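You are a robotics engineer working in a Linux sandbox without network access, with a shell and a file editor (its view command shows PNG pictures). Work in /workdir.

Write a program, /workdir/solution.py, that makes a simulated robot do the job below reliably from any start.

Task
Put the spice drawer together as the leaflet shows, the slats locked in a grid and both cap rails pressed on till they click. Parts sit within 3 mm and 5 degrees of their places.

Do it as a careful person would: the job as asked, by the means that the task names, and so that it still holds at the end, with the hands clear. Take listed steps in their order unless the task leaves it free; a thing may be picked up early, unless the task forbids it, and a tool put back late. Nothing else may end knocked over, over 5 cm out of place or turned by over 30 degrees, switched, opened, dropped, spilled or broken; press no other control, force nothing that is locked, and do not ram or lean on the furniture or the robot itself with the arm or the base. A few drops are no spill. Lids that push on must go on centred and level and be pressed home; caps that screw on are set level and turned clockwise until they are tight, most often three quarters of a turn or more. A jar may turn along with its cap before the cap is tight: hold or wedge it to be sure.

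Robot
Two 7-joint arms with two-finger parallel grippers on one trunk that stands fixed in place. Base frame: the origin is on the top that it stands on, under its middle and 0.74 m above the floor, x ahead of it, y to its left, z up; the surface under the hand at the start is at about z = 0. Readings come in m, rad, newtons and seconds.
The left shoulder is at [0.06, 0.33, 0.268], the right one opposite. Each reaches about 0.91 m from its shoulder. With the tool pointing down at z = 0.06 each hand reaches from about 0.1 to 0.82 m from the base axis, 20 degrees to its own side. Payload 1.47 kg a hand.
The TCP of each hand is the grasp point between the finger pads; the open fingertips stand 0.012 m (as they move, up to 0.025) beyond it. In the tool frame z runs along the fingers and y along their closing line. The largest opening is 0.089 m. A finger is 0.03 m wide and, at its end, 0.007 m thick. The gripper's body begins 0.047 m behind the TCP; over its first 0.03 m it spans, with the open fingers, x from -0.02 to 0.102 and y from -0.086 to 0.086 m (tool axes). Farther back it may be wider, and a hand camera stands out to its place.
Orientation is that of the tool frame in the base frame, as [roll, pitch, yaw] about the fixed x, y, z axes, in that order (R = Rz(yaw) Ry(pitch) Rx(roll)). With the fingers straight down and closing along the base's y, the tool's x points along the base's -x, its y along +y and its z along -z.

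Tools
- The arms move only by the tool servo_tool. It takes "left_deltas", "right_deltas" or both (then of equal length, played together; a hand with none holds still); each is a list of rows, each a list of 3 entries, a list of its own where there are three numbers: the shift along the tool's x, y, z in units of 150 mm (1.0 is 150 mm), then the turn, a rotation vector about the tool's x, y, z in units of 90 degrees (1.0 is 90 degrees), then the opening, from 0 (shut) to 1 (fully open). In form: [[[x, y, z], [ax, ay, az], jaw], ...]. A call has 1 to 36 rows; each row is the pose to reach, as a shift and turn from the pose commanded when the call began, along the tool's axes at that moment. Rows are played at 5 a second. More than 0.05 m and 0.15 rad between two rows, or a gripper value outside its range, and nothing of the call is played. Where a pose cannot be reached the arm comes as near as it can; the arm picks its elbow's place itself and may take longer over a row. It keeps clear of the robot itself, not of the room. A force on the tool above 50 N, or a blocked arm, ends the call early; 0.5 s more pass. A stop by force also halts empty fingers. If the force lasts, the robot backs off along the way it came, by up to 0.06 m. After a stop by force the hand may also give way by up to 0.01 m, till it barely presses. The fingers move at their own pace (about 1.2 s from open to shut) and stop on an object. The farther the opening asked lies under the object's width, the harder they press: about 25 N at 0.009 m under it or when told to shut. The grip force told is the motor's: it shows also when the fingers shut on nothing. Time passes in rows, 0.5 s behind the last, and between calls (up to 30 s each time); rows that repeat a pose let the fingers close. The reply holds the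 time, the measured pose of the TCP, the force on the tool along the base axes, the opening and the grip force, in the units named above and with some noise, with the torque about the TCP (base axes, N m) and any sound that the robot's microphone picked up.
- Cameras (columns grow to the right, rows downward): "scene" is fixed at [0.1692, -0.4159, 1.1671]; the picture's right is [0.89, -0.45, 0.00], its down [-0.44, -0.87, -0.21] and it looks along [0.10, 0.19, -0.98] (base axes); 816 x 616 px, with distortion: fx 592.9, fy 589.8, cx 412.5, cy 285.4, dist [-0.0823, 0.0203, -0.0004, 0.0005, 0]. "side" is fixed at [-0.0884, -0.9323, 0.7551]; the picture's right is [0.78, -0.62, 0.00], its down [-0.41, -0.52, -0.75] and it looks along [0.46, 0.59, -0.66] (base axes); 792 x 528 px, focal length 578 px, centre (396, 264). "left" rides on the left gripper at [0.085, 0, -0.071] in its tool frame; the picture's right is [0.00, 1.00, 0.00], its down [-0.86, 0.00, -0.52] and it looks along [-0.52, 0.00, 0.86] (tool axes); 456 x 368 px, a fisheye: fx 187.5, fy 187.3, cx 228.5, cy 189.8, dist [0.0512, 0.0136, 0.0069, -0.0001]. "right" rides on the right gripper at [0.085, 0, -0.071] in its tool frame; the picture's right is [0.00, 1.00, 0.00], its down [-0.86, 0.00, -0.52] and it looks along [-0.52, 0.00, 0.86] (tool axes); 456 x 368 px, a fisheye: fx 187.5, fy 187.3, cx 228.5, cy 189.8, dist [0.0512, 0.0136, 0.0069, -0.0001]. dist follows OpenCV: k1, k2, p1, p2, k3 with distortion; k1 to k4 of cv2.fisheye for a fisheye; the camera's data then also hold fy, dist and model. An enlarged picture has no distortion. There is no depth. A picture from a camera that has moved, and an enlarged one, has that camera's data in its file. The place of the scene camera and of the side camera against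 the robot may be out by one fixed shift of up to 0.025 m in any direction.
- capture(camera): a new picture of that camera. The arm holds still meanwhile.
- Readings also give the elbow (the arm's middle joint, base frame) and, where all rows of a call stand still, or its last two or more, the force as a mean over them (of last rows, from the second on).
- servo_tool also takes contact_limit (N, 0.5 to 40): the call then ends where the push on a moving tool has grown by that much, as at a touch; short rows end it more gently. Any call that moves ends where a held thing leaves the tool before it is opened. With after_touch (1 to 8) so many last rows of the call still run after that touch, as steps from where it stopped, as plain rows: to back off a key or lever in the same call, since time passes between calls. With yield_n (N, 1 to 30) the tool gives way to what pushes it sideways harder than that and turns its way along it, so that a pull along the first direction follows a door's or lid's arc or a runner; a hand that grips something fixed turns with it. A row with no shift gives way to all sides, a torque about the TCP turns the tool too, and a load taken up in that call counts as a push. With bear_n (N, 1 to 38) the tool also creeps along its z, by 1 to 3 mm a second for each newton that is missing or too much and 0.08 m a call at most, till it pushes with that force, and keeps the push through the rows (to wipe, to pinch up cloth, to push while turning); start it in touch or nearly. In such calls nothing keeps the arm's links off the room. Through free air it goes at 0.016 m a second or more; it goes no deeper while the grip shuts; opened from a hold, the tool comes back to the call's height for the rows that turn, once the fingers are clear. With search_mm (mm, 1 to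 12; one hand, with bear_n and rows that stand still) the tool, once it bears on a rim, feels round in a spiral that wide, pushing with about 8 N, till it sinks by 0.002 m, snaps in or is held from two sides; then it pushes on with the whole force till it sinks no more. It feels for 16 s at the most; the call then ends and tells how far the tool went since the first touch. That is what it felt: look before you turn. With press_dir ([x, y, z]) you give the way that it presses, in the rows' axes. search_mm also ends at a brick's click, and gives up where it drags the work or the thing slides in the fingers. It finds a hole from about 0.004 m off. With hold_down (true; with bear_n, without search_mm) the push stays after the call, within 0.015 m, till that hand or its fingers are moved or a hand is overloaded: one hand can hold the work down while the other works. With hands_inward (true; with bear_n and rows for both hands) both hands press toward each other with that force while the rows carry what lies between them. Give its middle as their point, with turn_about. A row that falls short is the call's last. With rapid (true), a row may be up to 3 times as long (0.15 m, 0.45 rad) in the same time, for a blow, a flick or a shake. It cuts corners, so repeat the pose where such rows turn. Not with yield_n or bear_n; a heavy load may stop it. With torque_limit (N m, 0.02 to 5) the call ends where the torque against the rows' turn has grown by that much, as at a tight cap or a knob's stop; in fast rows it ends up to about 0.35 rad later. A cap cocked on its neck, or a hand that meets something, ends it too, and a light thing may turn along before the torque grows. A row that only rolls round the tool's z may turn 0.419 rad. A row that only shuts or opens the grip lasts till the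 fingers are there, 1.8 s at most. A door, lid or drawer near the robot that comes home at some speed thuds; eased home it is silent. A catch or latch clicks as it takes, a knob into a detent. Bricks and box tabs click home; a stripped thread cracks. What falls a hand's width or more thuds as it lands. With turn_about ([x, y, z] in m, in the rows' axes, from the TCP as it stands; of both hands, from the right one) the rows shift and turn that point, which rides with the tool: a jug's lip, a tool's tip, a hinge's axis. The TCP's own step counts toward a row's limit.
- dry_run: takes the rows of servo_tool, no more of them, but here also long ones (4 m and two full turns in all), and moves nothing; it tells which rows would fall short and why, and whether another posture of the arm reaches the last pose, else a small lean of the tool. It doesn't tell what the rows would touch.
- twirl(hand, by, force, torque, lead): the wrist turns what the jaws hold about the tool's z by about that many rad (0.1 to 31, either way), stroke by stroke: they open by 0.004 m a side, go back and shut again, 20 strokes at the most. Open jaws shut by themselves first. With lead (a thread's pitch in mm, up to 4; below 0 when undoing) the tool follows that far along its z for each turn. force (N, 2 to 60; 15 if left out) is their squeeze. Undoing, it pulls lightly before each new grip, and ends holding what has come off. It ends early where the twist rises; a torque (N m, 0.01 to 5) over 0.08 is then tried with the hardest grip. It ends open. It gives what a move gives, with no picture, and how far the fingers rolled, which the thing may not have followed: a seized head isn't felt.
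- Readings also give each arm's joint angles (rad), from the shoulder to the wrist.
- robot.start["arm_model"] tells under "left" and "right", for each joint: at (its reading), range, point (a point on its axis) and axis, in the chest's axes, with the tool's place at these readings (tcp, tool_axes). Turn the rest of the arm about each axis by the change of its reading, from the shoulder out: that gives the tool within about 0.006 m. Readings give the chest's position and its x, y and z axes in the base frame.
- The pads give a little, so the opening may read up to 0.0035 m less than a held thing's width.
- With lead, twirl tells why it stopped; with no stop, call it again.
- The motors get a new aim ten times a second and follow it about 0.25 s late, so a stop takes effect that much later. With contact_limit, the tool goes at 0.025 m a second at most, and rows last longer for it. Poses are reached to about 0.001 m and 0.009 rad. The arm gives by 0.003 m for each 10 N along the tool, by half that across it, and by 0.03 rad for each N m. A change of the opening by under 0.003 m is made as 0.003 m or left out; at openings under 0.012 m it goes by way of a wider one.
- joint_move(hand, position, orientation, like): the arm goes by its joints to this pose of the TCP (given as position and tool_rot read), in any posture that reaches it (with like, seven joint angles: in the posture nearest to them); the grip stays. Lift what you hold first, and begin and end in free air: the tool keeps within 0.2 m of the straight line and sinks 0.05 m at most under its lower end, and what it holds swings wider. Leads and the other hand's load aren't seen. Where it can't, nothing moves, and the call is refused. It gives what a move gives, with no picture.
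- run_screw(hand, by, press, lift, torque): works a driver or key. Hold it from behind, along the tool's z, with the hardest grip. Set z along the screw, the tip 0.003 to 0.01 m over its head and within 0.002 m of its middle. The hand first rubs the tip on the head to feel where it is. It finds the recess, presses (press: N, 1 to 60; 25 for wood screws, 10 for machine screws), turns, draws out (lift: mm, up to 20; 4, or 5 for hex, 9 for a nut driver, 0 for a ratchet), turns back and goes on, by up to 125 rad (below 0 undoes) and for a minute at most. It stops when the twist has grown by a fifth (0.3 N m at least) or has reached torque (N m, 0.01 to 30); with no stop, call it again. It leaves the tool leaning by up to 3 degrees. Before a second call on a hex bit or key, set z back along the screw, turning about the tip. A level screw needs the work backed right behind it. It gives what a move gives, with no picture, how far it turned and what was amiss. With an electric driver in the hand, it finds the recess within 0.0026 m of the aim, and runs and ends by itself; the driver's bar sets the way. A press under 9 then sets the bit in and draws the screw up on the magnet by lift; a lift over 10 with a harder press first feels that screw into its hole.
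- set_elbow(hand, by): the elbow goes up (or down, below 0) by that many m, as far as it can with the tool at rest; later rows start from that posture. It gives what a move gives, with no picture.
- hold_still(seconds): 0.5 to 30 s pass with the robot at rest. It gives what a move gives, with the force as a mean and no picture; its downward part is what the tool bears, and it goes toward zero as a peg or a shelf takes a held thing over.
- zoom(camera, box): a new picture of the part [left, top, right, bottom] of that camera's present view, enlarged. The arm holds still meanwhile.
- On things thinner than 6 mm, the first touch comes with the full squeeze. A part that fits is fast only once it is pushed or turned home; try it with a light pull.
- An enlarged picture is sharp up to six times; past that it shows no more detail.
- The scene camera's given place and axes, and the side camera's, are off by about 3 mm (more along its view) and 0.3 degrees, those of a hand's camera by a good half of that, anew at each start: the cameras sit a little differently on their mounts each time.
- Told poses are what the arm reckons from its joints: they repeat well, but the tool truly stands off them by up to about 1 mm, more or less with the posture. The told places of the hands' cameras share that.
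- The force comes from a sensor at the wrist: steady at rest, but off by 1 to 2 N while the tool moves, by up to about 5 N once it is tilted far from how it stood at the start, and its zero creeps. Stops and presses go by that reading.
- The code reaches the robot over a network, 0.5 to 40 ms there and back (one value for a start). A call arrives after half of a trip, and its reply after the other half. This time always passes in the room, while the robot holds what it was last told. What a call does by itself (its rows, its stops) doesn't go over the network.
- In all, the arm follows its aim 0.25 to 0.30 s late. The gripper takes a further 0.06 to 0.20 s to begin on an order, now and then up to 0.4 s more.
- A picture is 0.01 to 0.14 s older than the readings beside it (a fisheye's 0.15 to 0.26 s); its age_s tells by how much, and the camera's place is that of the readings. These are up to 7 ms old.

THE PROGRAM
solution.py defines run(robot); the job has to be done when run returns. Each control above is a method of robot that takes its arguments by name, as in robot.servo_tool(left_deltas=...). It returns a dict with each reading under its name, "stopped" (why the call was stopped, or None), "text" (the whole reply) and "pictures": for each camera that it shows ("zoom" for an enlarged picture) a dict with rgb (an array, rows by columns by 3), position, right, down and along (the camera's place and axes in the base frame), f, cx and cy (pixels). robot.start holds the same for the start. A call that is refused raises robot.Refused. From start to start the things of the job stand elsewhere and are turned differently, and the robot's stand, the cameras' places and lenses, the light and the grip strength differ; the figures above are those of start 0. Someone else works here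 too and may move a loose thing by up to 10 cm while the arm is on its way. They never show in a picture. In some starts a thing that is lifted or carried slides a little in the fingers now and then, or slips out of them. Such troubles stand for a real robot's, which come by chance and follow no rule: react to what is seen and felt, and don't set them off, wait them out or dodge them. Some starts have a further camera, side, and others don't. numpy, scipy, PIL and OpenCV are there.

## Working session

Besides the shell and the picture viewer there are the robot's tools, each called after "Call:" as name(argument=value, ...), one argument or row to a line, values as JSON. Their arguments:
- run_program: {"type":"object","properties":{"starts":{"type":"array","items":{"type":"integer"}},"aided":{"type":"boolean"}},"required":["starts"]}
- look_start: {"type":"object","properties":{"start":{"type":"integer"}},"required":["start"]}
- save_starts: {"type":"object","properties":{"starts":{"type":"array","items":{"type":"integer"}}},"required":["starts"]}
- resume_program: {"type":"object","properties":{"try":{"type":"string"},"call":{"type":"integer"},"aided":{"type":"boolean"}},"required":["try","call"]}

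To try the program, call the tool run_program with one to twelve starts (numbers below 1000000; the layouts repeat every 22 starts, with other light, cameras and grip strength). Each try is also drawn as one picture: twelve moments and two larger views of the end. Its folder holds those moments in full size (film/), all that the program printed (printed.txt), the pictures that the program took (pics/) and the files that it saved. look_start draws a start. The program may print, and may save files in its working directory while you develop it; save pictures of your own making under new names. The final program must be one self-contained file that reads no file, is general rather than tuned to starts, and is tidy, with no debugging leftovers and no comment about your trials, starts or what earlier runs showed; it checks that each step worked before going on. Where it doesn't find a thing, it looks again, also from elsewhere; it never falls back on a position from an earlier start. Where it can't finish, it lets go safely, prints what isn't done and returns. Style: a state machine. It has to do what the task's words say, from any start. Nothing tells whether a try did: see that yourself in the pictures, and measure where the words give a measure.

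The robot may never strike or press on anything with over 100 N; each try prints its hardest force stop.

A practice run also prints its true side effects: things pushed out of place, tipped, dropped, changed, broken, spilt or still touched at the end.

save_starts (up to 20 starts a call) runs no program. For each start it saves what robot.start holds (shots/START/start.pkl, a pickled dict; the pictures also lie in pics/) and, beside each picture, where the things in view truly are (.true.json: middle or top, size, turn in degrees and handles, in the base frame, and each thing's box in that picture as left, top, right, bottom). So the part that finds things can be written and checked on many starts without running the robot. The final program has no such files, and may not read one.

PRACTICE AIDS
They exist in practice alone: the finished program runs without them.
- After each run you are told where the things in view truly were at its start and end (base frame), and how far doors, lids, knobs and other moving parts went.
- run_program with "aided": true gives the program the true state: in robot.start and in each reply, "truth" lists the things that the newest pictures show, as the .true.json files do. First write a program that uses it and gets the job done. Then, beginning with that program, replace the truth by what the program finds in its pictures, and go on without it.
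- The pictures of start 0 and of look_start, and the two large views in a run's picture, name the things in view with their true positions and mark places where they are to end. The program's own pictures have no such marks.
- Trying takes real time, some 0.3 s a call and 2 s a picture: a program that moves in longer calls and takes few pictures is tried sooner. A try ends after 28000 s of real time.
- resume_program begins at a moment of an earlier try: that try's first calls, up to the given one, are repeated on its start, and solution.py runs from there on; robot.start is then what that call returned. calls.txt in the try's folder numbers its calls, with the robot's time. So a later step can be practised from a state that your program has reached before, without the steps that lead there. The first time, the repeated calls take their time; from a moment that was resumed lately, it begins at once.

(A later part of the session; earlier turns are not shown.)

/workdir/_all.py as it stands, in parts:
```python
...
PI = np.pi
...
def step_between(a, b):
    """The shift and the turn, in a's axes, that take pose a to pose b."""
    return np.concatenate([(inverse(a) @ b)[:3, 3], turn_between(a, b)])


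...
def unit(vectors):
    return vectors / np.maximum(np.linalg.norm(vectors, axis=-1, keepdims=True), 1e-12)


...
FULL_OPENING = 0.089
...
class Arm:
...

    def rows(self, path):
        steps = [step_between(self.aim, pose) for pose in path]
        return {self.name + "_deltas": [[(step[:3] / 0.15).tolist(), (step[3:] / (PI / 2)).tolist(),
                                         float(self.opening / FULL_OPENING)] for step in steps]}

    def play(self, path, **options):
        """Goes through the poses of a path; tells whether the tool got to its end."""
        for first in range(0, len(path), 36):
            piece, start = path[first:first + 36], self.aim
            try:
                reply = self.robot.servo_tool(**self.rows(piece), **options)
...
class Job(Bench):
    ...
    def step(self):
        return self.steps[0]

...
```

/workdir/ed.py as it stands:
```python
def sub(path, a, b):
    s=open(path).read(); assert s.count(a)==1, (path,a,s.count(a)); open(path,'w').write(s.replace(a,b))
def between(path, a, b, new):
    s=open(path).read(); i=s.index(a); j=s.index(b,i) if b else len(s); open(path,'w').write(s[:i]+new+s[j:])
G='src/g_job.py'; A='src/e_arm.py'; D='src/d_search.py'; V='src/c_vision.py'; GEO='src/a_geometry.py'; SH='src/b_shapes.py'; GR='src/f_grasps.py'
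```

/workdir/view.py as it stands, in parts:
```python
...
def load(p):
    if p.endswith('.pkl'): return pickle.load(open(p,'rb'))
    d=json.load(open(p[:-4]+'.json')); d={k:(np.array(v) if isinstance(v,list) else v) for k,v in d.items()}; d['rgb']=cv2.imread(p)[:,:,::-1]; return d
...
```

```bash
cd /workdir && python - <<'E'
import pickle, numpy as np
np.set_printoptions(precision=3,suppress=True,linewidth=150)
S=pickle.load(open('shots/0/start.pkl','rb'))
for h in ('left','right'):
    m=S['arm_model'][h]; print(h, np.array(m['range']).T, m['at'])
E
sed -n 1,3p runs/026_start30/calls.txt | cut -c1-300; sed -n 395,402p runs/026_start30/calls.txt | cut -c1-500; awk 'NR>=571' runs/026_start30/log.txt | grep -v "^    fit" | cut -c1-460 | sed -n 30,36p;  sed -n 139,152p runs/026_start32/log.txt | cut -c1-260
```

```text
left [[-3.054 -2.025 -3.054 -0.052 -3.054 -1.658 -3.054]
 [ 3.054  2.059  3.054  3.159  3.054  3.107  3.054]] [0.66514, 0.02094, 0.15097, 1.6249, -0.00279, 1.49435, -2.32513]
right [[-3.054 -2.025 -3.054 -0.052 -3.054 -1.658 -3.054]
 [ 3.054  2.059  3.054  3.159  3.054  3.107  3.054]] [-1.05069, -0.56985, 0.63879, 2.24275, 0.33301, 1.38248, 2.58763]
1 7.5 s servo_tool
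2 8.4 s joint_move
3 15.6 s servo_tool
395 756.5 s servo_tool
396 756.5 s zoom
397 759.9 s servo_tool
398 759.9 s zoom
399 779.7 s dry_run
400 779.8 s dry_run
401 779.8 s dry_run
402 779.9 s dry_run
LOCATE [the right cap rail] call 398 t=760 cpu=107
    dry: right hand would fall short: row 5, 6, 7, 8, 9, 10 (row 5: joint 7 at its end (1 is at the shoulder); short by 0.005 m and 0.908 rad; another posture of the arm reaches the last pose)
    no reach right ['(342.3 -659.8 87.4 | 179.76 -0.23 31.83)', '(342.6 -659.9 27.4 | 179.76 -0.23 31.83)', '(325.3 -318.8 146.8 | 180.00 0.00 0.07)', '(325.3 -318.8 105.8 | 180.00 0.00 0.07)']
    dry: right hand would fall short: row 5, 6, 7, 8, 9, 10 (row 5: joint 7 at its end (1 is at the shoulder); short by 0.005 m and 0.89 rad; another posture of the arm reaches the last pose)
    no reach right ['(338.1 -662.4 87.4 | 179.76 -0.23 31.83)', '(338.4 -662.5 27.4 | 179.76 -0.23 31.83)', '(320.3 -318.8 146.8 | 180.00 0.00 0.07)', '(320.3 -318.8 105.8 | 180.00 0.00 0.07)']
    dry: right hand would fall short: row 5, 6, 7, 8, 9, 10 (row 5: joint 7 at its end (1 is at the shoulder); short by 0.004 m and 0.925 rad; another posture of the arm reaches the last pose)
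    no reach right ['(346.6 -657.1 87.4 | 179.76 -0.23 31.83)', '(346.9 -657.2 27.4 | 179.76 -0.23 31.83)', '(330.3 -318.8 146.8 | 180.00 0.00 0.07)', '(330.3 -318.8 105.8 | 180.00 0.00 0.07)']
SEARCH [the back panel] call 64 t=183 cpu=78
    ! left left joints allow a turn about the tool's z of: [3.84, -2.269]
    ! left left joints allow a turn about the tool's z of: [3.84, -2.269]
    ! left left joints allow a turn about the tool's z of: [4.014, -2.269]
    ! right right joints allow a turn about the tool's z of: [5.236, -3.665]
    ! right right joints allow a turn about the tool's z of: [5.236, -3.665]
    ! right right joints allow a turn about the tool's z of: [5.236, -3.665]
    ! left left joints allow a turn about the tool's z of: [5.411, -0.698]
    ! left left joints allow a turn about the tool's z of: [4.712, -1.571]
    ! left left joints allow a turn about the tool's z of: [3.84, -2.269]
    ! left left joints allow a turn about the tool's z of: [3.142, -3.142]
    ! left left joints allow a turn about the tool's z of: [2.269, -3.84]
    ! left left joints allow a turn about the tool's z of: [1.571, -4.712]
    ! left left joints allow a turn about the tool's z of: [0.698, -5.411]
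```

```bash
cd /workdir && rm -rf src_bak3 && cp -r src src_bak3 && python - <<'E'
from ed import *
sub(A,'''    def rows(self, path):
        steps = [step_between(self.aim, pose) for pose in path]
        return {self.name + "_deltas": [[(step[:3] / 0.15).tolist(), (step[3:] / (PI / 2)).tolist(),
                                         float(self.opening / FULL_OPENING)] for step in steps]}
''','''    def rows(self, path):
        """A path as the robot's rows; their turns run on past half a revolution."""
        rows, last = [], np.zeros(3)
        for pose in path:
            shift, turn = step_between(self.aim, pose).reshape(2, 3)
            last = min((turn + 2 * PI * k * unit(turn) for k in (0, -1, 1)),
                       key=lambda vector: np.linalg.norm(vector - last))
            rows.append([(shift / 0.15).tolist(), (last / (PI / 2)).tolist(), float(self.opening / FULL_OPENING)])
        return {self.name + "_deltas": rows}
''')
E
cat mkresume.py; grep -n "^LOCATE .the right cap" runs/026_start30/log.txt
```

```text
"""mkresume.py RUN LINE : writes /tmp/resume.py, which starts the job in the state that begins at (or before) that line of the log"""
import sys, re, base64, pickle, os
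run, lineno = 'runs/'+sys.argv[1], int(sys.argv[2])
L=open(run+'/log.txt').read().splitlines()
heads=[(n,l) for n,l in enumerate(L,1) if re.match('[A-Z]',l)]
k=max(i for i,(n,l) in enumerate(heads) if n<=lineno); print(heads[k][1])
if os.path.exists(run+'/states.pkl'): S=pickle.load(open(run+'/states.pkl','rb'))[k]
else:
    import numpy as np
    D=pickle.load(open(run+'/data.pkl','rb')); v=int(sys.argv[3]); done=int(sys.argv[4])
    T=D[v]['things']; P=[t for t in D[v-1]['things'] if not any(np.allclose(t[1],u[1],atol=0.003) and t[0]==u[0] for u in T)]
    T=T+P; F=T[0][1]
    S=dict(state=heads[k][1].split()[0],things=T,fitted=[(i,np.linalg.inv(F)@t[1]) for i,t in enumerate(T) if i and t[0] not in('rack','batten','leaflet') and np.linalg.norm(t[1][:2,3]-F[:2,3])<0.15],done=done,part=len(T)-1,source=[P[0][1]],arm=None,grasp=None,flip=None,
       arms=[dict(mount=[d for d in D if d['arm']==n][-1]['mount'],held=False,hold=None,clicks=0,opening=0.089) for n in('left','right')])
S['call']=int(heads[k][1].split('call ')[1].split()[0])
open('/tmp/resume.py','w').write('\n_RESUME = pickle.loads(__import__("base64").b64decode(%r))\n'%base64.b64encode(pickle.dumps(S)))
572:LOCATE [the right cap rail] call 368 t=710 cpu=86
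613:LOCATE [the right cap rail] call 398 t=760 cpu=107
729:LOCATE [the right cap rail] call 466 t=839 cpu=127
845:LOCATE [the right cap rail] call 534 t=913 cpu=149
961:LOCATE [the right cap rail] call 602 t=987 cpu=170
```

```bash
cd /workdir && grep -v "joints allow" runs/026_start31/log.txt | awk '/^INSERT .the front/{p=1} p{print} /^CHOOSE .the right short/{exit}' | cut -c1-230 | grep -v "^      [0-9]\{2\}" | head -70
```

```text
INSERT [the front] call 105 t=248 cpu=57
      8.7 [ 1.1   0.2   0.    0.04 -0.04 -0.03] False [ 0.6 -0.2  1.6 -0.2]
      -0.6 [ 0.2  -0.1   0.2   0.12 -0.07 -0.02] False [ 0.9 -0.4  1.9 -0.4]
      -1.6 [-0.1  -0.1   0.6   0.04 -0.01  0.01] True [1.  0.1 2.6 0.1]
VERIFY [the front] call 124 t=276 cpu=57
    fit frame v30-31 (314.9 -180.5 -0.0 | -0.00 0.00 -0.07) step [-0.1 -0.2 -0.  -0.   0.   0.7] sup 0.65 end 0.55 n 555 ev 165
    fit front v30-31 (209.9 -179.2 5.8 | -0.13 1.05 -90.43) step [-0.1  0.1 -2.2 -2.2 18.4 -5.5] sup 0.57 end 0.55 n 1153 ev 255
      0.0 [1.33 5.08]
PRESS [the front] call 128 t=282 cpu=57
      1.4 [-1.2  -2.4   5.3  -0.04  0.03 -0.01] 0
      1.4 [-1.7  -2.2   9.2  -0.07  0.04 -0.03] 0
      1.4 [-2.   -1.8  12.7  -0.1   0.04 -0.04] 0
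VERIFY [the front] call 137 t=298 cpu=57
    fit frame v32-33 (315.0 -180.6 0.0 | -0.00 0.00 -0.06) step [ 0.1 -0.   0.  -0.   0.   0.2] sup 0.65 end 0.54 n 548 ev 166
    fit front v32-33 (210.2 -179.1 5.4 | 0.17 1.03 -90.48) step [-0.2  0.  -0.5  5.3 -0.4 -0.8] sup 0.57 end 0.58 n 1159 ev 259
      0.0 [1.65 5.41]
PRESS [the front] call 141 t=304 cpu=58
      1.7 [-1.4  -2.5   5.    0.05 -0.01  0.04] 0
      1.7 [-2.1  -2.6   8.9   0.01  0.01  0.  ] 0
      1.6 [-2.3  -2.1  12.7  -0.01  0.01 -0.02] 0
VERIFY [the front] call 150 t=320 cpu=58
    fit frame v34-35 (314.9 -180.4 -0.0 | -0.00 0.00 -0.08) step [-0.1  0.1 -0.  -0.   0.  -0.3] sup 0.67 end 0.55 n 548 ev 177
    fit front v34-35 (210.2 -179.1 5.4 | 0.19 1.03 -90.50) step [ 0.  -0.   0.1  0.3  0.1 -0.3] sup 0.58 end 0.58 n 1163 ev 266
      0.0 [1.61 5.35]
LOCATE [the front] call 154 t=326 cpu=58
    fit front v36-36 (211.1 -180.2 5.7 | 0.19 0.95 -90.00) step [ 1.2  1.   0.3 -0.1 -1.5  8.8] sup 0.77 end 0.44 n 397 ev 168
PICK [the front] call 157 t=333 cpu=59
      0.0 [ 0.8   0.3  -5.4  -0.03  0.14  0.01]
    grasp right q 0 along 0 open 40 w 16.0 (0.0 -26.0 98.4 | 180.00 0.00 180.00)
ALIGN [the front] call 163 t=343 cpu=59
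    fit frame v37-38 (314.3 -180.3 -0.0 | -0.00 0.00 -0.06) step [-0.6  0.1 -0.  -0.   0.   0.3] sup 0.69 end 0.63 n 546 ev 184
    fit front v37-37 (230.3 -181.5 120.4 | -0.22 -0.69 -90.27) step [-0.2  0.1 -0.2 -3.4 -9.6  1.2] sup 0.61 end 0.40 n 186 ev 49
INSERT [the front] call 166 t=346 cpu=59
      3.5 [ 0.8  -0.3   0.   -0.03 -0.17 -0.02] False [ 1.3 -1.6  2.1 -1.6]
      -2.1 [ 0.1  -0.1   0.5  -0.01 -0.03  0.02] True [ 1.4 -0.6  2.2 -0.6]
VERIFY [the front] call 185 t=373 cpu=59
    fit frame v39-40 (314.5 -180.6 0.0 | -0.00 0.00 -0.10) step [ 0.3 -0.3  0.  -0.   0.  -0.6] sup 0.64 end 0.55 n 457 ev 132
    fit front v39-40 (209.9 -179.7 7.2 | -0.13 -0.07 -90.05) step [-0.6  0.7 -0.8 -2.2 -1.2  0.2] sup 0.64 end 0.63 n 1221 ev 357
      0.0 [0.9  0.99]
CHOOSE [the right short slat] call 190 t=380 cpu=59
```

```bash
cd /workdir && grep -v "joints allow" runs/026_start30/log.txt | awk '/^INSERT .the back/{p=1} p{print} /^PICK .the back/{if(p)exit}' | cut -c1-200 | grep -v "^      [0-9]\{2\}" | head -60; echo; grep -v "joints allow" runs/026_start33/log.txt | awk '/^INSERT .the right short/{p=1} p{print} /^CHOOSE .the middle/{if(p)exit}' | cut -c1-200 | head -90
```

```text
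INSERT [the back panel] call 66 t=178 cpu=53
    ** Dropped ['(420.8 -181.3 102.4 | 179.91 -0.29 -89.90)', '(279.9 -560.3 330.3 | -179.98 0.11 0.00)']
SEARCH [the back panel] call 79 t=197 cpu=53
    fit frame v25-31 (314.9 -180.6 0.0 | -0.00 -0.00 0.01) step [-0.8 -0.4  0.  -0.  -0.   1.1] sup 0.63 end 0.59 n 4645 ev 1307
    fit leaflet v25-31 (489.5 -129.2 5.3 | -30.13 -0.14 -90.81) step [-0.3 -0.3  0.  -3.8 -2.4 -2. ] sup 0.93 end 0.95 n 890 ev 520
    fit front v25-31 (329.6 -477.3 4.5 | -0.38 -0.22 0.28) step [-0.4 -0.6 -0.2 -3.1 -2.3  4.7] sup 0.58 end 0.53 n 2466 ev 567
    fit long slat v25-31 (329.6 -385.9 5.0 | 0.31 0.07 -179.93) step [ 0.6  0.1 -0.8 11.5  1.1  1.5] sup 0.71 end 0.62 n 1601 ev 580
    fit long slat v25-31 (329.5 -434.4 4.2 | 0.21 -0.10 -179.97) step [ 0.7  0.5 -1.7 -1.9 -1.1  1.1] sup 0.62 end 0.51 n 1377 ev 375
    fit cap rail v25-31 (349.8 312.8 -2.3 | 3.90 -0.08 1.52) step [-1.  -2.5 -2.3 62.7 -1.3  0.3] sup 0.63 end 0.61 n 311 ev 86
    fit cap rail v25-31 (336.1 -669.4 -1.0 | -1.05 -0.03 30.96) step [ 0.  -0.1 -1.2  0.3 -0.3  1.3] sup 0.74 end 0.60 n 382 ev 150
    fit short slat v25-31 (329.4 77.6 4.5 | -0.07 0.16 0.09) step [ -0.5  -0.1   0.5 -13.8   3.8   2.4] sup 0.63 end 0.70 n 1250 ev 356
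    fit short slat v25-31 (329.8 173.0 5.8 | 1.01 0.21 -179.96) step [ 0.4  0.1  1.9 22.4  1.8  1.6] sup 0.60 end 0.65 n 377 ev 93
    fit short slat v25-31 (329.7 122.1 4.5 | 4.07 0.14 179.91) step [ 0.6  1.7 -0.1 71.3 -0.2 -0.8] sup 0.56 end 0.61 n 671 ev 138
    fit back panel v25-31 (418.9 -180.5 10.2 | -0.08 -0.30 89.89) step [-0.1  1.   2.2 -1.4 -5.3 -2. ] sup 0.68 end 0.44 n 1866 ev 609
    fit back panel v25-31 (418.9 -180.4 10.3 | -0.08 -0.34 89.89) step [-1.4 -0.   0.1  0.1 -0.7 -0.1] sup 0.68 end 0.44 n 1866 ev 609
    fit back panel v25-31 (419.0 -180.8 10.5 | 0.08 0.25 -90.12) step [ 0.3  0.   0.2  0.  -1.6 -0.1] sup 0.56 end 0.18 n 1929 ev 396
    fit back panel v25-31 (418.9 -179.9 80.4 | 179.93 -0.30 89.86) step [ 0.9  0.  -0.1  0.1 -0.7  0.5] sup 0.59 end 0.23 n 1832 ev 442
    fit back panel v25-31 (418.9 -180.5 80.4 | -179.94 0.32 -90.11) step [-0.3 -0.  -0.1 -0.4  0.3  0. ] sup 0.68 end 0.42 n 1759 ev 589
    fit back panel v25-31 (329.3 26.9 11.8 | -0.41 1.95 -179.05) step [ 1.9 -2.   6.6 -0.5 32.  17.1] sup 0.17 end 0.18 n 2480 ev -449
    fit back panel v25-31 (420.4 -212.7 20.3 | 0.17 -7.65 -88.98) step [-2.6 -0.4 -5.7 36.5 46.9 -1.8] sup 0.35 end 0.18 n 2000 ev -3
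    fit back panel v25-31 (419.1 -216.2 12.0 | 0.08 -1.44 -89.95) step [  1.7  -1.4  -8.9  -3.  108.3 -17.2] sup 0.47 end 0.19 n 2043 ev 241
    fit back panel v25-31 (419.0 -214.5 11.0 | -0.06 0.88 90.01) step [ 1.4  0.1 -0.9  0.4 -9.7 -0.8] sup 0.51 end 0.18 n 1934 ev 315
    fit back panel v25-31 (418.9 -215.1 81.1 | -179.97 -0.94 -90.00) step [ 0.4  0.1  0.9 -0.8 -8.6  0.9] sup 0.54 end 0.22 n 1848 ev 348
    fit back panel v25-31 (418.8 -212.5 80.9 | 179.85 0.87 89.98) step [ 2.3 -0.1  1.  -1.2  9.9  1.2] sup 0.51 end 0.18 n 1914 ev 302
    fit back panel v25-31 (418.9 -179.6 10.3 | 0.05 0.31 -90.17) step [ 0.1  1.   2.2 48.5 -2.6 22.2] sup 0.55 end 0.19 n 1945 ev 395
    fit back panel v25-31 (419.0 -183.0 10.4 | 0.08 0.15 -90.10) step [-1.1  0.   0.2  0.6 -2.8  1.1] sup 0.56 end 0.18 n 1909 ev 399
    fit back panel v25-31 (418.9 -180.9 10.2 | -0.09 -0.19 89.91) step [ 2.   0.  -0.2 -0.1 -0.7  0.1] sup 0.67 end 0.44 n 1867 ev 604
    fit back panel v25-31 (418.9 -181.4 80.3 | -179.93 0.17 -90.09) step [-1.9  0.   0.1 -0.2 -0.3 -0.2] sup 0.68 end 0.42 n 1761 ev 589
    fit back panel v25-31 (418.9 -180.4 80.5 | 179.91 -0.16 89.88) step [ 2.8 -0.  -0.  -0.1  0.2  0.3] sup 0.59 end 0.23 n 1813 ev 440
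    fit back panel v25-31 (418.9 -180.5 10.2 | -0.09 -0.47 89.89) step [ 3.4 -0.1  1.1 51.8 37.4 -8.9] sup 0.67 end 0.44 n 1863 ev 605
    fit back panel v25-31 (418.9 -180.3 10.3 | -0.08 -0.40 89.88) step [-1.2 -0.   0.1  0.2  1.2 -0.1] sup 0.68 end 0.44 n 1863 ev 609
    fit back panel v25-31 (418.9 -179.6 10.4 | 0.06 0.34 -90.15) step [-0.7  0.   0.1 -0.2 -1.1 -0.5] sup 0.55 end 0.18 n 1946 ev 394
    fit back panel v25-31 (418.9 -179.9 80.4 | 179.93 -0.34 89.86) step [ 0.8  0.  -0.1  0.1 -1.1  0.4] sup 0.59 end 0.23 n 1833 ev 440
    fit back panel v25-31 (418.9 -180.5 80.4 | -179.94 0.36 -90.12) step [-0.2 -0.  -0.1 -0.4  0.8 -0. ] sup 0.68 end 0.42 n 1758 ev 588
    fit back panel v25-31 (418.9 -180.3 80.4 | -179.95 0.19 -90.11) step [  2.1  -1.1   0.8  31.3 -22.7 -17.8] sup 0.68 end 0.42 n 1763 ev 588
    fit back panel v25-31 (418.9 -180.6 80.4 | -179.94 0.29 -90.11) step [-1.3 -0.   0.   0.1 -1.6 -0.1] sup 0.68 end 0.42 n 1760 ev 589
    fit back panel v25-31 (418.9 -179.8 80.4 | 179.92 -0.26 89.87) step [ 0.7  0.   0.  -0.4 -0.5  0.5] sup 0.59 end 0.23 n 1819 ev 443
    fit back panel v25-31 (419.0 -179.8 10.4 | 0.08 0.23 -90.13) step [-0.4  0.  -0.   0.5 -0.9 -0.3] sup 0.56 end 0.18 n 1925 ev 397
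    fit back panel v25-31 (418.9 -180.5 10.3 | -0.08 -0.31 89.89) step [-0.3  0.  -0.1 -0.4 -0.4  0. ] sup 0.68 end 0.44 n 1867 ev 608
    fit back panel v25-31 (419.1 -196.1 11.4 | 0.11 -1.00 -90.00) step [ -1.8  -1.5 -10.3  45.  121.3 -20.1] sup 0.54 end 0.24 n 1961 ev 372
    fit back panel v25-31 (419.0 -180.2 10.5 | 0.09 0.03 -90.11) step [-4.8 -0.1 -0.6 -0.4 18.  -1.9] sup 0.56 end 0.18 n 1925 ev 395
    fit back panel v25-31 (418.9 -180.6 10.3 | -0.08 -0.17 89.91) step [-0.5  0.  -0.2  0.2 -2.5  0.2] sup 0.67 end 0.44 n 1869 ev 607
    fit back panel v25-31 (418.9 -180.4 80.4 | -179.94 0.14 -90.09) step [ 0.1  0.   0.1 -0.5 -2.1 -0.2] sup 0.68 end 0.42 n 1764 ev 588
    fit back panel v25-31 (418.9 -179.9 80.4 | 179.91 -0.09 89.89) step [ 0.4 -0.   0.1 -0.1  1.1  0.1] sup 0.59 end 0.23 n 1808 ev 442
    fit back panel v25-31 (418.8 -180.7 80.4 | -179.93 0.41 -90.09) step [ -1.7  -1.1  -1.  -52.2  31.   31.2] sup 0.68 end 0.43 n 1758 ev 587
    fit back panel v25-31 (418.9 -180.5 80.4 | -179.94 0.30 -90.11) step [ 1.3 -0.  -0.  -0.2  1.9  0.3] sup 0.68 end 0.43 n 1758 ev 589
    fit back panel v25-31 (418.9 -179.8 80.4 | 179.93 -0.28 89.86) step [ 0.7  0.   0.  -0.3 -0.4  0.5] sup 0.59 end 0.23 n 1832 ev 441
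    fit back panel v25-31 (418.9 -179.5 10.4 | 0.07 0.27 -90.14) step [-0.6  0.  -0.   0.2 -0.5 -0.6] sup 0.55 end 0.18 n 1936 ev 395
    fit back panel v25-31 (418.9 -180.5 10.3 | -0.08 -0.31 89.89) step [-0.3  0.  -0.1 -0.4 -0.3  0. ] sup 0.68 end 0.44 n 1867 ev 608
    fit back panel v25-31 (406.9 -212.2 40.5 | -16.91 -14.18 -86.00) step [ -2.3  -2.7  -3.4 -30.8  21.4   7.1] sup 0.30 end 0.24 n 1824 ev -91
    fit back panel v25-31 (414.5 -151.6 63.6 | 7.69 -0.21 89.92) step [  0.2   2.   -3.7 -33.4 -29.9   5.9] sup 0.32 end 0.17 n 2050 ev -65
    fit back panel v25-31 (414.4 -164.5 63.2 | 7.81 -0.19 89.91) step [ -4.4   1.7  -3.5 -36.9 -56.4  -0.8] sup 0.32 end 0.16 n 2058 ev -69
    fit back panel v25-31 (424.2 -198.8 118.1 | 171.14 -17.60 -87.47) step [-0.7 -0.1  5.  23.8 41.9 -7.4] sup 0.30 end 0.25 n 2108 ev -109
    fit back panel v25-31 (415.7 -221.5 60.6 | 8.16 13.93 91.79) step [ -1.5   1.1   3.6 -18.3  -7.8   5.7] sup 0.24 end 0.18 n 2070 ev -217
    fit back panel v25-31 (414.3 -166.9 55.3 | 7.99 -7.86 89.42) step [ -5.4   1.2   1.8 -26.9  40.7   5. ] sup 0.27 end 0.18 n 2055 ev -170
VERIFY [the back panel] call 102 t=244 cpu=77
    fit frame v32-33 (315.6 -179.9 -0.0 | -0.00 -0.00 -0.06) step [ 0.8  0.7 -0.  -0.  -0.  -1.2] sup 0.71 end 0.69 n 1131 ev 407
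    fit back panel v32-33 (418.2 -177.8 5.0 | 0.00 -1.18 89.44) step [  2.    0.7  -5.3   1.3 -14.7  -7.8] sup 0.79 end 0.47 n 395 ev 176
      0.0 [4.01 5.79]
LOCATE [the back panel] call 109 t=286 cpu=77

INSERT [the right short slat] call 191 t=426 cpu=98
      93.5 [-0.1   0.1  -0.3  -0.03 -0.03  0.01] False [-0.2 -0.2 -0.2  0.1]
      86.5 [-0.2  -0.1  -0.1   0.01 -0.04  0.01] False [-0.5  0.2 -0.5  0.5]
      79.4 [-0.3  -0.3  -0.1   0.03 -0.04  0.01] False [-0.4 -0.1 -0.4  0.2]
      72.4 [-0.3  -0.1  -0.3   0.01 -0.06  0.02] False [0.4 0.7 0.4 1. ]
      65.3 [-0.2   0.   -0.1  -0.02 -0.04  0.01] False [ 0.1  0.1  0.1 -1.2]
      58.1 [-0.4   0.4  -0.4   0.04 -0.05 -0.06] False [ 0.1  0.8  0.1 -0.3]
      51.9 [-0.4   0.6   0.2   0.05 -0.01 -0.07] False [-0.3  0.3 -0.3 -0.4]
      41.8 [-0.6   0.6  -0.4   0.   -0.11 -0.04] False [ 0.1  0.9  0.1 -0.2]
    ** Dropped ['(315.2 -248.1 93.3 | 179.79 0.17 0.57)', '(280.0 -559.6 329.7 | 179.97 0.00 0.00)']
SEARCH [the right short slat] call 201 t=440 cpu=98
    fit frame v46-52 (314.2 -180.6 0.0 | 0.00 0.00 0.03) step [-0.8 -0.8  0.   0.   0.   0.6] sup 0.59 end 0.54 n 3183 ev 751
    fit leaflet v46-52 (499.2 -237.7 4.1 | -29.84 -0.01 -88.36) step [-0.7 -0.   0.6 -3.5 -1.5 -4.1] sup 0.91 end 0.91 n 781 ev 435
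    fit long slat v46-52 (329.1 -381.3 3.9 | -4.69 0.06 -179.96) step [-0.2  0.8 -0.9 28.6  5.5  0.8] sup 0.52 end 0.42 n 1800 ev 307
    fit long slat v46-52 (329.2 -434.6 4.6 | -5.60 0.13 -0.03) step [ -0.6   1.7   0.  -93.2   1.4  -0.3] sup 0.62 end 0.59 n 1788 ev 474
    fit cap rail v46-52 (384.8 304.5 -1.3 | -3.49 0.29 146.87) step [ -0.7   2.3  -1.3 -54.8   5.1   2.7] sup 0.65 end 0.48 n 384 ev 114
    fit cap rail v46-52 (325.3 -659.8 -0.5 | 8.11 -0.27 158.07) step [ -0.9  -0.9   0.3 -10.7   0.3  -4.1] sup 0.55 end 0.51 n 633 ev 127
    fit short slat v46-52 (329.3 171.5 5.6 | -2.22 0.22 -0.16) step [ -0.2  -1.5   1.1 -34.1   2.9  -2.1] sup 0.53 end 0.55 n 361 ev 63
    fit short slat v46-52 (329.4 125.4 5.5 | -0.71 -0.08 -179.96) step [ -0.    1.    1.1 -13.   -0.5   0.8] sup 0.59 end 0.62 n 658 ev 156
    fit short slat v46-52 (313.6 -243.4 7.4 | 5.48 0.11 0.21) step [-0.5  2.3 -0.7 95.6  1.9 -0.5] sup 0.61 end 0.57 n 1386 ev 354
    fit short slat v46-52 (314.4 -248.6 60.9 | -174.40 0.12 0.21) step [ 0.7 -0.   0.2  2.1 -0.2 -0. ] sup 0.57 end 0.26 n 1212 ev 265
    fit short slat v46-52 (327.0 77.3 8.0 | 4.19 0.08 -179.94) step [ 2.  -1.   2.2 53.6  1.1  1. ] sup 0.21 end 0.23 n 807 ev -116
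    fit short slat v46-52 (314.2 -254.5 7.9 | -6.39 -0.45 0.23) step [ 1.7 -1.1 -0.8  1.2 29.   8.3] sup 0.60 end 0.56 n 1398 ev 353
    fit short slat v46-52 (312.8 -248.5 61.2 | 173.60 -0.31 0.26) step [-1.1  0.   0.4 -0.2 -2.5 -0.7] sup 0.59 end 0.33 n 1209 ev 284
VERIFY [the right short slat] call 224 t=489 cpu=114
    fit frame v53-54 (314.8 -179.7 -0.0 | 0.00 0.00 0.05) step [ 0.6  0.8 -0.   0.   0.   0.5] sup 0.64 end 0.55 n 380 ev 110
    fit short slat v53-54 (314.4 -254.1 7.6 | -6.80 0.02 0.20) step [ 0.4  0.7 -0.2 -7.2  8.3  0.3] sup 0.52 end 0.31 n 402 ev 70
      0.0 [4.74 0.55]
LOCATE [the right short slat] call 231 t=524 cpu=114
    fit short slat v55-55 (314.3 -253.8 7.6 | -6.19 0.01 0.21) step [-0.1 -0.1  0.  10.7 -0.1  0.2] sup 0.84 end 0.65 n 212 ev 103
PICK [the right short slat] call 237 t=544 cpu=115
      0.0 [-1.5   5.   -7.2  -0.17 -0.11 -0.12]
    grasp right q 0 along 0 open 30 w 6.5 (0.0 0.0 52.8 | 180.00 0.00 -0.00)
ALIGN [the right short slat] call 243 t=554 cpu=115
    ** Dropped ['(280.1 559.8 330.5 | 179.91 0.00 0.11)', '(313.7 -247.5 167.4 | 173.78 -0.11 0.11)']
SEARCH [the right short slat] call 244 t=555 cpu=115
    fit frame v56-62 (313.0 -182.6 0.0 | 0.00 0.00 -0.39) step [-1.8 -2.8  0.   0.   0.  -7.7] sup 0.59 end 0.54 n 3110 ev 746
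    fit leaflet v56-62 (499.5 -237.8 3.9 | -29.68 0.08 -88.33) step [ 0.2 -0.1 -0.   2.7  1.1  1.2] sup 0.89 end 0.90 n 779 ev 423
    fit long slat v56-62 (328.8 -385.7 4.9 | 0.37 -0.12 -179.99) step [ 0.1  1.9  1.2 88.3 -3.1 -0.6] sup 0.65 end 0.58 n 1781 ev 530
    fit long slat v56-62 (329.2 -434.5 4.5 | -5.57 0.26 -0.06) step [ 0.   0.  -0.2  0.5  2.2 -0.3] sup 0.64 end 0.61 n 1788 ev 512
    fit cap rail v56-62 (385.3 303.9 -0.6 | -4.88 0.24 146.85) step [ -0.8   0.3   0.7 -24.3  -0.9  -0.5] sup 0.69 end 0.56 n 382 ev 131
    fit cap rail v56-62 (326.2 -659.1 -0.1 | 7.19 -0.25 157.88) step [ -0.6  -0.8   0.6 -16.1  -0.1  -3.3] sup 0.57 end 0.56 n 619 ev 135
    fit short slat v56-62 (329.0 169.6 6.0 | -4.23 0.34 -0.26) step [ -0.2  -1.    0.3 -35.2   2.1  -1.6] sup 0.55 end 0.56 n 356 ev 72
    fit short slat v56-62 (329.4 124.9 5.9 | -1.03 -0.11 -179.91) step [ 0.   0.7  0.5 -5.6 -0.5  0.9] sup 0.60 end 0.65 n 649 ev 163
    fit short slat v56-62 (313.1 -245.1 7.6 | 5.90 -0.02 -0.28) step [  0.5   2.4  -0.6 102.9  -0.4  -1.7] sup 0.62 end 0.57 n 1383 ev 369
    fit short slat v56-62 (313.0 -250.6 61.1 | -174.01 0.00 -0.29) step [-0.1 -0.   0.1  1.7 -0.3  0.2] sup 0.58 end 0.25 n 1210 ev 276
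    fit short slat v56-62 (327.1 79.8 7.8 | 3.28 0.46 -179.82) step [ 2.1 -3.1  2.2 37.6  7.8  2.8] sup 0.19 end 0.21 n 781 ev -126
    fit short slat v56-62 (313.0 -245.0 7.4 | -6.03 -0.10 179.68) step [-0.1  0.9  2.7 63.9  3.2  7.8] sup 0.62 end 0.56 n 1385 ev 369
    fit short slat v56-62 (313.0 -250.6 61.1 | 174.00 -0.09 179.71) step [ 0.1  0.   0.   0.6 -0.1 -0.4] sup 0.58 end 0.24 n 1210 ev 276
VERIFY [the right short slat] call 264 t=588 cpu=134
    fit frame v63-64 (313.5 -182.5 -0.0 | 0.00 -0.00 -0.49) step [ 0.4  0.1 -0.   0.  -0.  -1.7] sup 0.66 end 0.70 n 302 ev 94
    fit short slat v63-64 (313.3 -244.8 7.5 | -6.06 -0.06 179.68) step [-0.3 -0.2  0.1 -0.5  0.7  0.1] sup 0.67 end 0.50 n 396 ev 128
      0.0 [3.43 0.69]
CHOOSE [the middle short slat] call 269 t=614 cpu=135
```

```bash
cd /workdir && cat dev.py; cat t14.py; sed -n 1,30p cases.py; ls runs/ | tr '\n' ' '
```

```text
"""dev harness: loads src/*.py into this module"""
import glob, pickle, sys, time, json, os
exec(compile(''.join(open(f).read() for f in sorted(glob.glob('/workdir/src/*.py'))), '/workdir/_all.py', 'exec'))
open('/workdir/_all.py','w').write(''.join(open(f).read() for f in sorted(glob.glob('/workdir/src/*.py'))))
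from view import tile
np.set_printoptions(precision=4, suppress=True, linewidth=170)
class FakeArm:
    def __init__(s, name): s.name=name; s.mount=np.eye(4)
def mkview(d, arms):
    v=View.__new__(View); v.arm=arms[d['arm']]; v.told=d['told']; v.focal=d['focal']; v.centre=d['centre']; v.rgb=d['rgb']
    v.image=d['rgb'].astype(np.float32); v.size=np.array(v.image.shape[1::-1]); v.gripper=d['gripper']; v.tag=d.get('tag'); return v
def loadviews(path):
    arms={n:FakeArm(n) for n in ('left','right')}
    return [mkview(d,arms) for d in pickle.load(open(path,'rb'))], arms
def draw(v, things, others=(), s=2, gain=1.4, label='', crop=None):
    im=v.image[:,:,::-1]
    im=(255*(im/255.)**(1/gain)).astype(np.uint8)
    im=cv2.resize(im,None,fx=s,fy=s,interpolation=cv2.INTER_CUBIC)
    cols=[(0,255,0),(255,255,0),(0,0,255),(255,0,255),(0,255,255),(255,128,0)]
    for k,t in enumerate(things):
        idx=v.visible(t,[o for o in list(things)+list(others) if o is not t])
        px=(v.project(apply(t.pose,t.shape.points[idx]))[0]+0.5)*s-0.5
        for p in px: cv2.circle(im,(int(p[0]*16),int(p[1]*16)),10,cols[k%6],-1,cv2.LINE_AA,4)
    cv2.putText(im,label,(2,14),0,0.5,(0,255,0),1)
    if crop is not None: im=im[crop[1]*s:crop[3]*s,crop[0]*s:crop[2]*s]
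    return im
def upright(x,y,z,yaw): return pose_of((x,y,z),(0,0,np.radians(yaw)))
def true_things(start):
    T={}
    for f in glob.glob(f'/workdir/shots/{start%22}/pics/*.true.json'):
        j=json.load(open(f)); j=j if isinstance(j,list) else j.get('things')
        for t in j: T[(t['name'],tuple(t['centre']))]=t
    return list(T.values())
def thing_from_truth(t):
    n=t['name']; c=np.array(t['centre']); yaw=t['yaw']
    sh={'drawer frame':FRAME,'drawer back panel':BACK,'spice drawer front':FRONT,'short divider slat':SHORT,'long divider slat':LONG,'cap rail':RAIL}.get(n)
    if sh is None: return None
    return sh,c,yaw
def show(p): return '(%.1f %.1f %.1f | %.2f %.2f %.2f)'%(*(p[:3,3]*1000),*Rotation.from_matrix(p[:3,:3]).as_euler('xyz',degrees=True))
def scene_of(start):
    out=[]
    for t in true_things(start):
        r=thing_from_truth(t)
        if r is None: continue
        sh,c,yaw=r
        if sh in (FRAME,RAIL): yaw+=90
        p=upright(*c,yaw)@pose_of(-sh.middle)
        out.append(Thing(sh,p))
    out+= [Thing(BATTEN,upright(0.33,0.229,0,0)),Thing(BATTEN,upright(0.33,-0.590,0,0))]
    out+=[Thing(RACKS[t.shape],t.pose) for t in out if t.shape in RACKS and t.pose[2,3]>0.003]
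    return out
SHAPES={s.name:s for s in (FRAME,BACK,FRONT,SHORT,LONG,RAIL,BATTEN,LEAFLET)}
class Run:
    """views of a run with the things and mounts as they were believed"""
        s.d=pickle.load(open(path+'/data.pkl','rb')); s.arms={n:FakeArm(n) for n in ('left','right')}
        for d in s.d: s.arms[d['arm']].mount=d['mount']
    def view(s,k): v=mkview(s.d[k],s.arms); v.n=k; return v
    def things(s,k):
        out=[]
        for name,pose,boxes in s.d[k]['things']:
            sh=SHAPES.get(name) or next(r for r in RACKS.values() if np.allclose(r.boxes,boxes))
            out.append(Thing(sh,pose))
        return out
    def tags(s,tag): return [k for k,d in enumerate(s.d) if d['tag']==tag]
def put(ims, cols=2, path='v/a.png'):
    h=max(i.shape[0] for i in ims); w=max(i.shape[1] for i in ims); rows=-(-len(ims)//cols)
    out=np.zeros((rows*h,cols*w,3),np.uint8)
    for k,i in enumerate(ims): out[k//cols*h:k//cols*h+i.shape[0],k%cols*w:k%cols*w+i.shape[1]]=i
    cv2.imwrite(path,out)
from dev import *
from cases import CASES
sel=sys.argv[1:]
NF=[0]; _f=Fit.__init__
def _f2(s,*a,**k): NF[0]+=1; _f(s,*a,**k); LAST.append(s)
Fit.__init__=_f2
cache_={}
def bench(T):
    B=Bench.__new__(Bench); B.frame=T[0]; B.parts=[t for t in T[1:] if t.shape in (*RACKS,RAIL,LEAFLET)]; B.fixtures=[t for t in T[1:] if t not in B.parts]
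    B.fitted={t:np.linalg.inv(T[0].pose)@t.pose for t in B.parts if np.linalg.norm(t.middle[:2]-T[0].middle[:2])<0.145}
    return B
for n,(run,a,b,name,mid) in enumerate(CASES):
    if sel and not any(x==str(n) or (x.startswith('0') and len(x)>2 and run.startswith(x)) or (x=='odd' and n%2) or (x=='even' and n%2==0) for x in sel): continue
    if run not in cache_: cache_={run:Run('runs/'+run)}
    r=cache_[run]; vs=[r.view(k) for k in range(a,b)]; T=r.things(a); sh=SHAPES[name]
    before=next((t.pose for k in range(a,0,-1) for t in r.things(k) if t.shape is sh and not any(np.allclose(t.pose,u.pose,atol=0.004) for u in T if u.shape is sh)),np.eye(4))
    B=bench(T); old=[(t.shape,t.pose) for t in B.parts]
    t0=time.time(); NF[0]=0; LAST=[]; f=B.look_for(sh,vs,before,[])
    moved=[(t.shape.name,show(t.pose)) for t in B.parts if t not in f and not any(s is t.shape and np.abs(apply(p,s.core)-apply(t.pose,s.core)).max()<0.004 for s,p in old)]
    extra='moved %s lost %d'%(moved,len(old)+len(f)-len(B.parts))
    if not f: print(n,run,a,name,'NONE','fits',NF[0],'best %.2f'%max([x.support for x in LAST]+[0]),'%.0fs'%(time.time()-t0),extra,flush=True); continue
    ft=min(LAST,key=lambda x:distance(x.pose,f[0].pose)+angle_between(x.pose,f[0].pose))
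    print(n,run,a,name,show(f[0].pose),'err',mid and np.round(f[0].middle*1000-mid),'sup %.2f %.2f'%(ft.support,ft.end_support),'fits',NF[0],'%.0fs'%(time.time()-t0),extra,flush=True)
CASES=[]
def add(run,k0,shape,mid,sets=((0,7),(7,14),(14,28))):
    for a,b in sets: CASES.append((run,k0+a,k0+b,shape,mid))
add('023_start2',23,'back panel',(328,47,43))
add('023_start7',23,'back panel',(343,51,46))
add('023_start11',23,'back panel',(310,47,43))
add('023_start9',23,'back panel',(330,32,29))
add('023_start6',23,'back panel',(361,-4,27),((0,7),(7,14)))
add('023_start4',37,'front',None)
add('017_start5',28,'front',None,((0,7),))
add('017_start23',28,'front',None,((0,7),))
CASES+=[('024_start6',a,b,'back panel',(330,-12,53)) for a,b in ((23,30),(30,37),(37,44),(44,51),(51,65),(65,72),(72,79),(79,93))]
CASES+=[('024_start11',a,b,'long slat',(517,-165,3)) for a,b in ((113,120),(120,127),(127,141),(141,148),(155,169))]
CASES+=[('024_start2',148,155,'long slat',(352,-11,18)),('024_start2',177,184,'cap rail',(259,-623,8)),('024_start2',185,192,'cap rail',(259,-623,8))]
CASES+=[('024_start4',37,44,'front',None),('024_start4',51,65,'front',None),('024_start7',44,51,'front',None),('024_start9',38,45,'back panel',None),('024_start9',66,73,'back panel',None),('024_start9',52,66,'back panel',None)]
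002_start1 004_start0 005_start0 006_start0 007_start0 008_start0 009_start1 009_start10 009_start2 009_start3 009_start4 009_start5 009_start6 009_start7 009_start8 009_start9 010_start11 010_start12 010_start13 010_start14 010_start15 010_start16 010_start17 010_start18 010_start19 010_start20 010_start21 010_start27 011_start3 012_start0 012_start16 012_start19 012_start21 012_start3 012_start8 013_start1 013_start8 014_start1 014_start8 015_start0 015_start10 015_start15 015_start20 015_start3 015_start5 016_start15 017_start15 017_start23 017_start24 017_start26 017_start28 017_start5 018_start5 019_start5 020_start5 021_start23 022_start23 023_start11 023_start2 023_start4 023_start6 023_start7 023_start9 024_start11 024_start2 024_start4 024_start6 024_start7 024_start9 025_start2 026_start29 026_start30 026_start31 026_start32 026_start33 026_start34 
```

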